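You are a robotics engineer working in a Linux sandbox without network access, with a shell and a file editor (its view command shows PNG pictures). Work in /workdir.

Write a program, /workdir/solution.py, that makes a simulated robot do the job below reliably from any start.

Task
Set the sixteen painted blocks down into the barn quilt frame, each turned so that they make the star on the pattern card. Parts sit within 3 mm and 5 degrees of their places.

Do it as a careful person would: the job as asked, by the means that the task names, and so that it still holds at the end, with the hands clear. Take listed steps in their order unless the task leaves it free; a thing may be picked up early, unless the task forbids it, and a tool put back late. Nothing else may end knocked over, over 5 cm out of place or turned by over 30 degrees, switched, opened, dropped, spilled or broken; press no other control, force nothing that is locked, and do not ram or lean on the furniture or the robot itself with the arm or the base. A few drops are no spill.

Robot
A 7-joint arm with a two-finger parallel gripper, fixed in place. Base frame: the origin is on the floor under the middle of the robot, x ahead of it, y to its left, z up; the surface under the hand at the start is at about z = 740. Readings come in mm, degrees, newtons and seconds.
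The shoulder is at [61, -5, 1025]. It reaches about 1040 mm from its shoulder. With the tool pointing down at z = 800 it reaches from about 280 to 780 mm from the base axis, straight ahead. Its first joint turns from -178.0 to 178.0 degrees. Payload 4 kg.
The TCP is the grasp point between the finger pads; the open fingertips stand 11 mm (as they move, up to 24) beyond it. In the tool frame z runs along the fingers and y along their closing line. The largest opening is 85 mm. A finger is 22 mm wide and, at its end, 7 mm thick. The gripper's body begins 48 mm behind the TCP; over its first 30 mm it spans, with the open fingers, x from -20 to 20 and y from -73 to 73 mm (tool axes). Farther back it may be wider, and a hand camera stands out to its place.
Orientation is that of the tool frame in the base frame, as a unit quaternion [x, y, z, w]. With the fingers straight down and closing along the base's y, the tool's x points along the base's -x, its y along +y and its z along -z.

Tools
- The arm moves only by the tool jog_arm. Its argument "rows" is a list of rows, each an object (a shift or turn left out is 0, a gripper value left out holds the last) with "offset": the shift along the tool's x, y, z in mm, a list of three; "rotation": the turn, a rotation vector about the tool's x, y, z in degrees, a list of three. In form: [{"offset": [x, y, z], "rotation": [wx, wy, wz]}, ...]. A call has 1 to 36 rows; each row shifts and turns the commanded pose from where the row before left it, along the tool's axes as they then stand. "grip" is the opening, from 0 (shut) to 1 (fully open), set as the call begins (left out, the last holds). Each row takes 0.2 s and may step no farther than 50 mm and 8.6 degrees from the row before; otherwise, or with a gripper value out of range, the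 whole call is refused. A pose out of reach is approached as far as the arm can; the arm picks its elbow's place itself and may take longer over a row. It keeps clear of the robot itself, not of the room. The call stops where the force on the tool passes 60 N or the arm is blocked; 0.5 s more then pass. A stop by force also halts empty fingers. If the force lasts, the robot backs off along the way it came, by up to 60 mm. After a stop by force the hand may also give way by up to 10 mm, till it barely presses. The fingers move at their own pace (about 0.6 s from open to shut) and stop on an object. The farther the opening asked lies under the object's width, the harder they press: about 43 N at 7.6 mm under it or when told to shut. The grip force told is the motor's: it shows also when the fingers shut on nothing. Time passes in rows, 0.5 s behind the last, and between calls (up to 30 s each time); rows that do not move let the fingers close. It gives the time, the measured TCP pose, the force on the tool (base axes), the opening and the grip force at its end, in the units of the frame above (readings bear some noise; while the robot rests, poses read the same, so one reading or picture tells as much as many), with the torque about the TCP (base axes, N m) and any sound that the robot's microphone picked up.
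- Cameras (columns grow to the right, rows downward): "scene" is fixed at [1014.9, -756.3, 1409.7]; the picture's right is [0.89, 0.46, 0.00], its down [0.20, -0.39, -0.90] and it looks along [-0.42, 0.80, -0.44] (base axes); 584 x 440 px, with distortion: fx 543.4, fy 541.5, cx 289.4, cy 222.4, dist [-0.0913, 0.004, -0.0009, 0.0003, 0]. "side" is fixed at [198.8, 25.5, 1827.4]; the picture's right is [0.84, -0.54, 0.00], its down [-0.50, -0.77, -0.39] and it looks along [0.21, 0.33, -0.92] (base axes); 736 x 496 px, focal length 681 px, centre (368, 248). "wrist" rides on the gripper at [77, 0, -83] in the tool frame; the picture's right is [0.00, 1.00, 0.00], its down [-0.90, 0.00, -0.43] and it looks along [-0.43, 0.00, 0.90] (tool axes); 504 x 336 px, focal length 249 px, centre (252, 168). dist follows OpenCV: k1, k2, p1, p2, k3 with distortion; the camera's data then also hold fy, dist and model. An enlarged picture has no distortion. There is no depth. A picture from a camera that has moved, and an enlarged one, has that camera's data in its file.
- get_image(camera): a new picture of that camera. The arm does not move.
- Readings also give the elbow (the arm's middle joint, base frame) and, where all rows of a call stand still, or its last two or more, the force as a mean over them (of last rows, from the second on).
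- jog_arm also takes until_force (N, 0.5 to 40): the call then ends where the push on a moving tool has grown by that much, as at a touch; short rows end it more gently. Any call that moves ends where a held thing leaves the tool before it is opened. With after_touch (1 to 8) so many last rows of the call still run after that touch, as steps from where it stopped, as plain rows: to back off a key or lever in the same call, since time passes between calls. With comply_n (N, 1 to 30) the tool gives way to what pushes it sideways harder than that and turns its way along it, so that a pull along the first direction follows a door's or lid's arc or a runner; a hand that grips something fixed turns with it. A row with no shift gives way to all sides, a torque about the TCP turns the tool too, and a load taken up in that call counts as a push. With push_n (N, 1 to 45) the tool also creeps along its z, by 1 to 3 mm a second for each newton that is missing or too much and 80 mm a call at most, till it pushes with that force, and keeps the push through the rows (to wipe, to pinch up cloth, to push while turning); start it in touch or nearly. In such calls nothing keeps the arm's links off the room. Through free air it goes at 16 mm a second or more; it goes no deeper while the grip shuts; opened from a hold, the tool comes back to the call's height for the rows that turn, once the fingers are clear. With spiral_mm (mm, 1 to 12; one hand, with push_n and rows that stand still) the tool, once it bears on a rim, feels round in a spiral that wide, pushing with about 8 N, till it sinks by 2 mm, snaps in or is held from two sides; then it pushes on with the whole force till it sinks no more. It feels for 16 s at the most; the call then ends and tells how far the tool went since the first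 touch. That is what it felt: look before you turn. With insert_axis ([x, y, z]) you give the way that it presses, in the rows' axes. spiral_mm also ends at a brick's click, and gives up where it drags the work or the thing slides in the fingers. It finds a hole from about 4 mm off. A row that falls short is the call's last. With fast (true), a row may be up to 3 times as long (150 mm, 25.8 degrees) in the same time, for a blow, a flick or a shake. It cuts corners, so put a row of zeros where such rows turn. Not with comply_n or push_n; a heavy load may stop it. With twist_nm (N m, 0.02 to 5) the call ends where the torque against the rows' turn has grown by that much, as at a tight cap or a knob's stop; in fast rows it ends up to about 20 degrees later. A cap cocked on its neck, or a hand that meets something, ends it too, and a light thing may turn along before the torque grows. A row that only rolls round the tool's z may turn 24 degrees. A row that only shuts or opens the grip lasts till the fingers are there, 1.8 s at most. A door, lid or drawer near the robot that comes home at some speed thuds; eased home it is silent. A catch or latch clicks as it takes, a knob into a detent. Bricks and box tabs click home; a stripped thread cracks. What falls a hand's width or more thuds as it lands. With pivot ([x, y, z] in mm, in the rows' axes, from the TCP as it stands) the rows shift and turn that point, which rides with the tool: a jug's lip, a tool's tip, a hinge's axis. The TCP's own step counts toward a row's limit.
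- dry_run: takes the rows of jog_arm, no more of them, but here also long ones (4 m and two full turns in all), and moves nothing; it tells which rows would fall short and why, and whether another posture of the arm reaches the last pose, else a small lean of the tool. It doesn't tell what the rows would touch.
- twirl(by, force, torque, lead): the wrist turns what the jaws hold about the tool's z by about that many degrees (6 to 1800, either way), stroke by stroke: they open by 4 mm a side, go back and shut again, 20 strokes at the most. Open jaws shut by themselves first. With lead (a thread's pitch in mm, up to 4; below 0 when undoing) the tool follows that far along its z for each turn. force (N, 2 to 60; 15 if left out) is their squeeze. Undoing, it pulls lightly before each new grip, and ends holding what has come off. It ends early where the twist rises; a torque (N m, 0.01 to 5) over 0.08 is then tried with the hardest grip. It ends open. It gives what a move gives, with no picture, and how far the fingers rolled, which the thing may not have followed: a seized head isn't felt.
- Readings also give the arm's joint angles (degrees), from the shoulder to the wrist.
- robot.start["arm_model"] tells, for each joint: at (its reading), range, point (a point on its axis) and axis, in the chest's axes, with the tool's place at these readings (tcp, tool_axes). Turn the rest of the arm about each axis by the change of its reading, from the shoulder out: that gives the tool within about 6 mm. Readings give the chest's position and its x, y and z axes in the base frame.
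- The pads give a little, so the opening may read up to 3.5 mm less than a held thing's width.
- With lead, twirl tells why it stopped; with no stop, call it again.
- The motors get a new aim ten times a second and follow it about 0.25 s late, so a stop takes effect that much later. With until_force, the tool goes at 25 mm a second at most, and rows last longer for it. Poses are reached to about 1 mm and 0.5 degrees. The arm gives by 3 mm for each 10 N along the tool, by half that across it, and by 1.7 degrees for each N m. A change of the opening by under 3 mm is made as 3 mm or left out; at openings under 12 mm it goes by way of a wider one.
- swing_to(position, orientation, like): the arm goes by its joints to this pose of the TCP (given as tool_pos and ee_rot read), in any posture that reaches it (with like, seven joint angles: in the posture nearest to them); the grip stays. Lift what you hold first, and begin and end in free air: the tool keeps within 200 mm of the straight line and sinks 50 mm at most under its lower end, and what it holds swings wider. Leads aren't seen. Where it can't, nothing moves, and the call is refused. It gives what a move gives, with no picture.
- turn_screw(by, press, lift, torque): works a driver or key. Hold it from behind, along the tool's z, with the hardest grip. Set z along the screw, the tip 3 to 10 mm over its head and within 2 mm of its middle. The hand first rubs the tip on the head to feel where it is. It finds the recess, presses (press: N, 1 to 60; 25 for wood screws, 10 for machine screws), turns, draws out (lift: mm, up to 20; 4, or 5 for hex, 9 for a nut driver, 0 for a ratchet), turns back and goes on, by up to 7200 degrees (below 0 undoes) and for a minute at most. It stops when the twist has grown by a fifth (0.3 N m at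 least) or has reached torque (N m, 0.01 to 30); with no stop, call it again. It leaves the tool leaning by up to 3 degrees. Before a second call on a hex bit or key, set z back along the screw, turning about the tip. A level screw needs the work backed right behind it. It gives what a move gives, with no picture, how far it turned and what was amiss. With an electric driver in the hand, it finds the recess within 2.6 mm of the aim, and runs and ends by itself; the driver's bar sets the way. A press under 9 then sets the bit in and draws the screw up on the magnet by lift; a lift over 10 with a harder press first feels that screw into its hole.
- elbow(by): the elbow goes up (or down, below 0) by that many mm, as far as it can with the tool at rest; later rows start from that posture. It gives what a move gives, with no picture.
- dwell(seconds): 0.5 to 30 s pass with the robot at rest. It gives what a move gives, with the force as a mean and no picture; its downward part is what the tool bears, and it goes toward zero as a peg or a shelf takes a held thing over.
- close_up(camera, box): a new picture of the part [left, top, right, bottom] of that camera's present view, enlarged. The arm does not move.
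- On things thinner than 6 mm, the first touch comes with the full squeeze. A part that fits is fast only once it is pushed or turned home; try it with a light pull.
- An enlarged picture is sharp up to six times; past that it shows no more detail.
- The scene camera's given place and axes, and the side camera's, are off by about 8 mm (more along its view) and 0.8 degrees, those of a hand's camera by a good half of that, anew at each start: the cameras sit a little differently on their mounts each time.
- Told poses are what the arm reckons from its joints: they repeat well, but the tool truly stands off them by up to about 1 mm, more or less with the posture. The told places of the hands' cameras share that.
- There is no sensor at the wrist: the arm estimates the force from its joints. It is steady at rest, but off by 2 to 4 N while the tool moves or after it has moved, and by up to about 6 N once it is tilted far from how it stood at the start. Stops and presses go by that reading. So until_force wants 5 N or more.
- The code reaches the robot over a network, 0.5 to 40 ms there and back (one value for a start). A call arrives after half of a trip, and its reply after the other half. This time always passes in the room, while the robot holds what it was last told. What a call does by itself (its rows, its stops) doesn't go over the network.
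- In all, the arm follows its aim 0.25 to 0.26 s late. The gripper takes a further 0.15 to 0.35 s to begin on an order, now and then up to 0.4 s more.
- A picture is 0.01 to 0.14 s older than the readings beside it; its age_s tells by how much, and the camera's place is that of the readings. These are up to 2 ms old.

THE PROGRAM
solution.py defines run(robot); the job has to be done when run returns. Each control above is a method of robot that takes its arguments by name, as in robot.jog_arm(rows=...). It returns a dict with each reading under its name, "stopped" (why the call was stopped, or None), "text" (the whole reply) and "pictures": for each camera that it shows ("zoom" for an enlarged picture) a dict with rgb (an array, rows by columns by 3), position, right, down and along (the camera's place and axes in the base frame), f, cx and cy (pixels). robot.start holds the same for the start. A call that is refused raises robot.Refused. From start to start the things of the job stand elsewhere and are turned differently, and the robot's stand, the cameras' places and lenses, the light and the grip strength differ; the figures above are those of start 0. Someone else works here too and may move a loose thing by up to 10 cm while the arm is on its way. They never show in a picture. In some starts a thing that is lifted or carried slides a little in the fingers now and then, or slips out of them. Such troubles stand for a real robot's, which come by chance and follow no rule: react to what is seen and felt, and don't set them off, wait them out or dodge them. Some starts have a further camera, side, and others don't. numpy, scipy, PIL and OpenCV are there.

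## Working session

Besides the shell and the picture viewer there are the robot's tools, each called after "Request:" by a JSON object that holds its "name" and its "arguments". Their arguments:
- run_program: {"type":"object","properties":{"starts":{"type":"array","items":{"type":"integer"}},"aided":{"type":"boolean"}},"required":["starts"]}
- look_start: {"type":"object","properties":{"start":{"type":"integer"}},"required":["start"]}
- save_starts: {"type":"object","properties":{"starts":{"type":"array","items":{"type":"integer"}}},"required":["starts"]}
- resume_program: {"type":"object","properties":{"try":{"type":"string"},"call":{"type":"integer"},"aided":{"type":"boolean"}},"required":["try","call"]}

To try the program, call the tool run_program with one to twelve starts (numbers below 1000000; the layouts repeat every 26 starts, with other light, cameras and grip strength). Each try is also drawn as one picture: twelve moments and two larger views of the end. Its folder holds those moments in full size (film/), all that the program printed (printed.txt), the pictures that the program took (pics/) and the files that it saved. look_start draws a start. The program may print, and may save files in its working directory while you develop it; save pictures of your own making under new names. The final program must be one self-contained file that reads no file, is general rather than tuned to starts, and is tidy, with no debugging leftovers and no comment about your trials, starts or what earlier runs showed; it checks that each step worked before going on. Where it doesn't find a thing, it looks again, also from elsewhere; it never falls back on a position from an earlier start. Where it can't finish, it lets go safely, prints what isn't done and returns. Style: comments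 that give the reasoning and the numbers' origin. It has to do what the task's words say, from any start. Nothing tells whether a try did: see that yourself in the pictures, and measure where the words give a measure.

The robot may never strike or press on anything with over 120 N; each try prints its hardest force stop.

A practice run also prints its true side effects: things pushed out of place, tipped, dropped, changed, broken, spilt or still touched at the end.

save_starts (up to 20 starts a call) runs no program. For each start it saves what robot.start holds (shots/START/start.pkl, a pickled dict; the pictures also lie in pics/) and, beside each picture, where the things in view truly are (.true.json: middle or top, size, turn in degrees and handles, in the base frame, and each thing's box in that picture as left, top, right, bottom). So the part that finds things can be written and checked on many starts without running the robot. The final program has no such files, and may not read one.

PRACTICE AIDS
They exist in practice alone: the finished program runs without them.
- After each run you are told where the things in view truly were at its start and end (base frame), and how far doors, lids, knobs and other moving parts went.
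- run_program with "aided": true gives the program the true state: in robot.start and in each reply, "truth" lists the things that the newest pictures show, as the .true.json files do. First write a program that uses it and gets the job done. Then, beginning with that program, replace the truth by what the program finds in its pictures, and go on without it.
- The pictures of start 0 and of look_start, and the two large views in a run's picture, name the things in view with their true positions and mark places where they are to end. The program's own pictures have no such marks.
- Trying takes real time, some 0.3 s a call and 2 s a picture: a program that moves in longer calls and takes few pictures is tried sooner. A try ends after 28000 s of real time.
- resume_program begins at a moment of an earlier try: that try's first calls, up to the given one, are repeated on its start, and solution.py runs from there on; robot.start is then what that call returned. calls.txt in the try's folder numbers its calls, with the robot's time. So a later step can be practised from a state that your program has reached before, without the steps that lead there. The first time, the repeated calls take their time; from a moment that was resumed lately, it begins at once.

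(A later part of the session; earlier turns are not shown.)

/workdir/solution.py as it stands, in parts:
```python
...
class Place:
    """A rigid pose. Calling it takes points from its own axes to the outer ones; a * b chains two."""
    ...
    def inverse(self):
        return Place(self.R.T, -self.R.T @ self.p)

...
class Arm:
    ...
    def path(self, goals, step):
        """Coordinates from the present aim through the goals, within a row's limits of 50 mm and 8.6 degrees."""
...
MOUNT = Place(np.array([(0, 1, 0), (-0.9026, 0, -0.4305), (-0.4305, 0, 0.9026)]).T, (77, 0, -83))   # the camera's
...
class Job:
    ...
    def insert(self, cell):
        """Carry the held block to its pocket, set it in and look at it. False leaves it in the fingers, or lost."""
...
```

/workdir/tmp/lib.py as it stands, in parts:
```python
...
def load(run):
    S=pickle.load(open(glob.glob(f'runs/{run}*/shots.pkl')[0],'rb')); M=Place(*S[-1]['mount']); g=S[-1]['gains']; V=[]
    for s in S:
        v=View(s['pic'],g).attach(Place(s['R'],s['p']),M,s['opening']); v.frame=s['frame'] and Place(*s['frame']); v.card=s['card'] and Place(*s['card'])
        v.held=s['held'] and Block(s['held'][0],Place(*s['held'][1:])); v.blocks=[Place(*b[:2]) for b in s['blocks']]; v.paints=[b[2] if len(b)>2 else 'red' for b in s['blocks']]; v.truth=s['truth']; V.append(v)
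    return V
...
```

```bash
cd /workdir && cat > tmp/seq3.py <<'E'
import sys,glob,json
sys.path.insert(0,'/workdir')
from solution import *
from PIL import Image, ImageDraw
tiles=[]
for run in sorted(glob.glob('runs/01[78]_*')):
    calls=[l.split() for l in open(run+'/calls.txt') if l.split() and l.split()[0].isdigit()]
    idx=[k for k,c in enumerate(calls) if c[-1]=='get_image']
    fs=sorted(glob.glob(run+'/pics/*wrist.json'))[1:]
    def pose(f):
        d=json.load(open(f)); return Place(np.array([d[k] for k in ('right','down','along')]).T,d['position'])*MOUNT.inverse()
    for j in range(8,len(fs)):
        t=pose(fs[j]); p=pose(fs[j-1]); n=idx[j]-idx[j-1]-1
        if t.p[2]<940 and (t.p[2]-755)/-t.R[2,2]>135 and n>=3:
            ts=[float(c[1]) for c in calls[idx[j-1]:idx[j]]]
            name=f"{run.split('start')[1]} call {idx[j-1]+1} n={n}"
            print(name,[c[-1][:3] for c in calls[idx[j-1]+1:idx[j]] if c[-1]!='jog_arm'],np.diff(ts).round(1),'aim',p((0,0,70)).round(),'look at',t((0,0,150)).round())
            ims=[Image.open(f[:-5]+'.png').convert('RGB').resize((225,150),Image.LANCZOS) for f in (fs[j-1],fs[j])]
            im=Image.fromarray(np.hstack(ims+[np.zeros((150,8,3),np.uint8)])); ImageDraw.Draw(im).text((2,0),name,fill=(0,255,255)); tiles.append(np.array(im))
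while len(tiles)%3: tiles.append(np.zeros_like(tiles[0]))
Image.fromarray(np.vstack([np.hstack(tiles[k:k+3]) for k in range(0,len(tiles),3)])).save('tmp/a.png')
E
python tmp/seq3.py
```

```text
150021 call 136 n=6 [] [1.1 1.9 1.1 1.3 1.7 4.2] aim [682. 134. 772.] look at [684. 134. 770.]
150021 call 236 n=8 [] [1.  1.9 1.2 1.1 0.6 1.5 1.7 1.3] aim [794. 149. 772.] look at [788. 162. 769.]
150021 call 247 n=8 [] [0.9 2.7 1.1 1.2 1.5 1.2 1.8 3.3] aim [796. 156. 773.] look at [641. 243. 770.]
202020 call 80 n=8 [] [0.9 1.9 1.1 1.2 1.8 1.1 1.9 2.1] aim [569. 154. 772.] look at [508. 409. 770.]
202020 call 155 n=8 [] [1.  1.9 1.3 1.2 1.7 1.2 1.7 2.3] aim [175. 614. 774.] look at [316. 452. 769.]
31207 call 164 n=6 [] [1.  1.9 1.6 1.1 1.7 0.9] aim [655.  19. 772.] look at [657.  18. 770.]
48213 call 19 n=6 [] [0.8 1.9 1.3 1.3 1.7 1.3] aim [342. 347. 772.] look at [343. 347. 770.]
48213 call 239 n=4 [] [0.9 0.9 1.5 1.1] aim [846. 176. 773.] look at [843. 174. 770.]
60555 call 45 n=6 [] [1.  1.9 1.3 1.1 1.7 1.9] aim [561.  98. 773.] look at [561.  99. 770.]
60555 call 252 n=4 [] [0.9 1.1 1.5 1.4] aim [442. 709. 775.] look at [439. 705. 767.]
71840 call 50 n=6 [] [0.9 1.9 1.1 1.3 1.8 1. ] aim [309. 312. 773.] look at [309. 312. 769.]
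333345 call 59 n=6 [] [1.  1.9 1.1 1.1 1.9 1.1] aim [100. 533. 772.] look at [ 99. 534. 770.]
418218 call 35 n=6 [] [0.9 1.9 1.3 1.1 1.8 1.3] aim [207. 429. 774.] look at [206. 430. 770.]
555555 call 58 n=8 [] [0.9 1.9 1.3 1.1 1.3 1.3 1.7 1.2] aim [ 549. -145.  774.] look at [482. -16. 769.]
555555 call 175 n=7 [] [1.  1.9 1.3 1.2 1.1 1.7 5.7] aim [ 678. -130.  773.] look at [ 679. -128.  769.]
640017 call 19 n=6 [] [0.9 1.9 1.1 1.1 1.7 1.9] aim [252. 399. 772.] look at [252. 397. 770.]
777701 call 143 n=7 [] [0.9 1.9 1.1 1.3 1.1 1.7 1.4] aim [199. 579. 771.] look at [198. 580. 770.]
777701 call 270 n=8 [] [0.8 2.  1.8 1.3 0.7 1.5 1.8 1.2] aim [840. 198. 770.] look at [817. 192. 770.]
```

View /workdir/tmp/a.png

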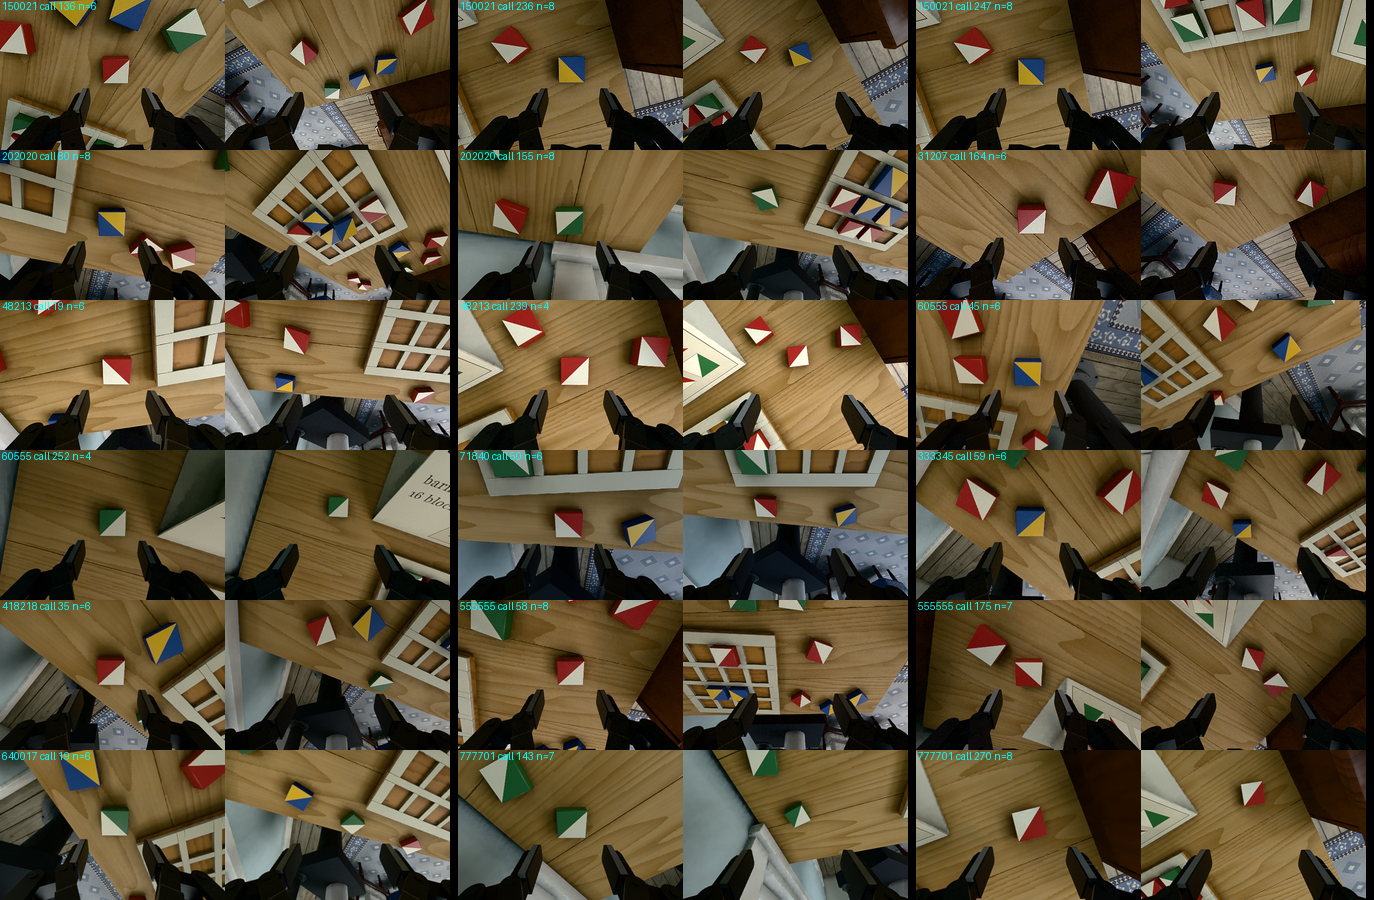

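```bash
cd /workdir && cp solution.py tmp/solution_final.py && md5sum solution.py && cat > solution.py <<'E'
def run(robot):
    s = robot.start
    print("stopped:", s.get("stopped"))
    print(s.get("text", "")[:900])
E
sed -n 236,246p runs/017_start48213/calls.txt | tr '\n' ';'; echo; sed -n 247,258p runs/017_start60555/calls.txt | tr '\n' ';'
```

```text
3f41314cc83fceb53af326e7142d1b0f  solution.py
236 361.5 s jog_arm;237 361.5 s get_image;238 363.7 s jog_arm;239 363.7 s get_image;240 364.6 s jog_arm;241 365.5 s jog_arm;242 367.0 s jog_arm;243 368.1 s jog_arm;244 368.1 s get_image;245 369.8 s jog_arm;246 369.8 s get_image;
247 371.4 s jog_arm;248 371.4 s get_image;249 374.8 s jog_arm;250 377.1 s swing_to;251 379.6 s jog_arm;252 379.6 s get_image;253 380.5 s jog_arm;254 381.6 s jog_arm;255 383.1 s jog_arm;256 384.5 s jog_arm;257 384.5 s get_image;258 386.3 s jog_arm;
```

Request:
{"name": "resume_program", "arguments": {"try": "runs/017_start48213", "call": 240}}

```text
start 48213: the program ran to its end; ended at 365 s after 0 calls; force stops 0; side effects: none; picture: runs/019_start48213/film.png
truly, at the start (base frame, mm): barn quilt frame middle [554.0, 270.0, 750.0], turned -46.0 degrees; quilt block middle [708.0, -127.0, 751.0], turned -136.0 degrees; quilt block middle [732.0, 167.0, 751.0], turned 78.0 degrees; quilt block middle [171.0, 374.0, 751.0], turned 37.0 degrees; quilt block middle [671.0, 76.0, 751.0], turned -125.0 degrees; quilt block middle [344.0, 347.0, 751.0], turned -58.0 degrees; quilt block middle [387.0, 485.0, 751.0], turned 59.0 degrees; quilt block middle [451.0, 89.0, 751.0], turned -122.0 degrees; quilt block middle [245.0, 541.0, 751.0], turned -152.0 degrees; quilt block middle [923.0, 71.0, 751.0], turned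 -74.0 degrees; quilt block middle [890.0, 276.0, 751.0], turned -40.0 degrees; quilt block middle [852.0, 176.0, 751.0], turned 20.0 degrees; quilt block middle [450.0, 429.0, 751.0], turned 35.0 degrees; quilt block middle [498.0, 515.0, 751.0], turned 0.0 degrees; quilt block middle [357.0, 556.0, 751.0], turned 30.0 degrees; quilt block middle [445.0, 607.0, 751.0], turned -54.0 degrees
truly, at the end (base frame, mm): barn quilt frame middle [554.0, 270.0, 750.0], turned -46.0 degrees; quilt block middle [596.0, 269.0, 765.0], turned 44.0 degrees; quilt block middle [511.0, 270.0, 765.0], turned -136.0 degrees; quilt block middle [555.0, 313.0, 765.0], turned 134.0 degrees; quilt block middle [553.0, 227.0, 765.0], turned -46.0 degrees; quilt block middle [512.0, 355.0, 765.0], turned -46.0 degrees; quilt block middle [638.0, 226.0, 765.0], turned 44.0 degrees; quilt block middle [470.0, 313.0, 765.0], turned -136.0 degrees; quilt block middle [510.0, 186.0, 765.0], turned -46.0 degrees; quilt block middle [923.0, 71.0, 751.0], turned -74.0 degrees; quilt block middle [890.0, 276.0, 751.0], turned -40.0 degrees; quilt block middle [852.0, 176.0, 751.0], turned 20.0 degrees; quilt block middle [468.0, 228.0, 765.0], turned 44.0 degrees; quilt block middle [681.0, 268.0, 765.0], turned -46.0 degrees; quilt block middle [555.0, 398.0, 765.0], turned 44.0 degrees; quilt block middle [427.0, 271.0, 765.0], turned 134.0 degrees
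stopped: None
t: 364.6
tool_pos: [838.7, 172.4, 812.0]
ee_rot: [0.972, 0.171, 0.158, -0.028]
ft_force: [0.0, -1.8, 1.0]
wrist_torque: [0.29, 0.06, -0.02]
gripper_width: 62.1
grip_force: 0.6
joint angles: [10.8, 69.3, -2.2, 33.2, -0.8, 59.1, 9.0]
elbow: [448.2, 67.9, 1173.1]
joints allow a turn about the tool's z of: [190.0, -180.0]
chest position: [-0.1, 0.0, 1024.6]
chest axes: [[1.0, 0.0, 0.0002], [0.0, 1.0, 0.0], [-0.0002, 0.0, 1.0]]
```

Request:
{"name": "resume_program", "arguments": {"try": "runs/017_start60555", "call": 253}}

```text
start 60555: the program ran to its end; ended at 380 s after 0 calls; force stops 0; side effects: none; picture: runs/020_start60555/film.png
truly, at the start (base frame, mm): barn quilt frame middle [502.0, 363.0, 750.0], turned -47.0 degrees; quilt block middle [766.0, 86.0, 751.0], turned 141.0 degrees; quilt block middle [801.0, 155.0, 751.0], turned -62.0 degrees; quilt block middle [182.0, 458.0, 751.0], turned -152.0 degrees; quilt block middle [561.0, 100.0, 751.0], turned 56.0 degrees; quilt block middle [236.0, 668.0, 751.0], turned -36.0 degrees; quilt block middle [340.0, 668.0, 751.0], turned 77.0 degrees; quilt block middle [618.0, 180.0, 751.0], turned -125.0 degrees; quilt block middle [344.0, 523.0, 751.0], turned -114.0 degrees; quilt block middle [394.0, 187.0, 751.0], turned 14.0 degrees; quilt block middle [790.0, 268.0, 751.0], turned -26.0 degrees; quilt block middle [684.0, 134.0, 751.0], turned -19.0 degrees; quilt block middle [414.0, 564.0, 751.0], turned 164.0 degrees; quilt block middle [253.0, 400.0, 751.0], turned 19.0 degrees; quilt block middle [169.0, 586.0, 751.0], turned 174.0 degrees; quilt block middle [446.0, 714.0, 751.0], turned 60.0 degrees
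truly, at the end (base frame, mm): barn quilt frame middle [502.0, 363.0, 750.0], turned -47.0 degrees; quilt block middle [500.0, 320.0, 765.0], turned -47.0 degrees; quilt block middle [503.0, 406.0, 765.0], turned 133.0 degrees; quilt block middle [460.0, 364.0, 765.0], turned -137.0 degrees; quilt block middle [545.0, 361.0, 765.0], turned 43.0 degrees; quilt block middle [456.0, 280.0, 765.0], turned -47.0 degrees; quilt block middle [462.0, 450.0, 765.0], turned -47.0 degrees; quilt block middle [588.0, 402.0, 765.0], turned -137.0 degrees; quilt block middle [418.0, 409.0, 765.0], turned -137.0 degrees; quilt block middle [416.0, 324.0, 765.0], turned 43.0 degrees; quilt block middle [541.0, 276.0, 765.0], turned 133.0 degrees; quilt block middle [586.0, 318.0, 765.0], turned 43.0 degrees; quilt block middle [548.0, 447.0, 765.0], turned 132.0 degrees; quilt block middle [629.0, 358.0, 765.0], turned -47.0 degrees; quilt block middle [497.0, 236.0, 765.0], turned -137.0 degrees; quilt block middle [446.0, 714.0, 751.0], turned 60.0 degrees
stopped: None
t: 380.5
tool_pos: [437.3, 702.2, 812.7]
ee_rot: [0.854, 0.495, 0.139, -0.082]
ft_force: [-0.9, -0.6, 2.7]
wrist_torque: [-0.02, 0.0, -0.25]
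gripper_width: 62.1
grip_force: 0.8
joint angles: [60.8, 68.9, -4.1, 34.3, 4.8, 58.3, -3.3]
elbow: [256.0, 339.9, 1176.7]
joints allow a turn about the tool's z of: [180.0, -190.0]
chest position: [-0.1, -0.1, 1024.9]
chest axes: [[1.0, 0.0, 0.0001], [0.0, 1.0, 0.0001], [-0.0001, -0.0001, 1.0]]
```

```bash
cd /workdir && cp tmp/solution_final.py solution.py && md5sum solution.py && for d in runs/017_* runs/018_*; do cmp -s $d/solution.py solution.py && echo -n "same " || echo -n "DIFFERENT "; done; echo; python -m py_compile solution.py && wc -l solution.py && tail -12 solution.py
```

```text
3f41314cc83fceb53af326e7142d1b0f  solution.py
same same same same same same same same same same same same 
1498 solution.py
            self.travel(self.over_lattice(self.scene.frame))


def run(robot):
    job = Job(robot)
    try:
        job.work()
    except (GiveUp, robot.Refused) as reason:
        places = ", ".join(f"row {row + 1} column {column + 1}" for row, column in job.scene.open_cells())
        print(f"Stopped: {reason}. Pockets not seen to hold their block: {places or 'none'}.")
    finally:
        job.stand_down()
```

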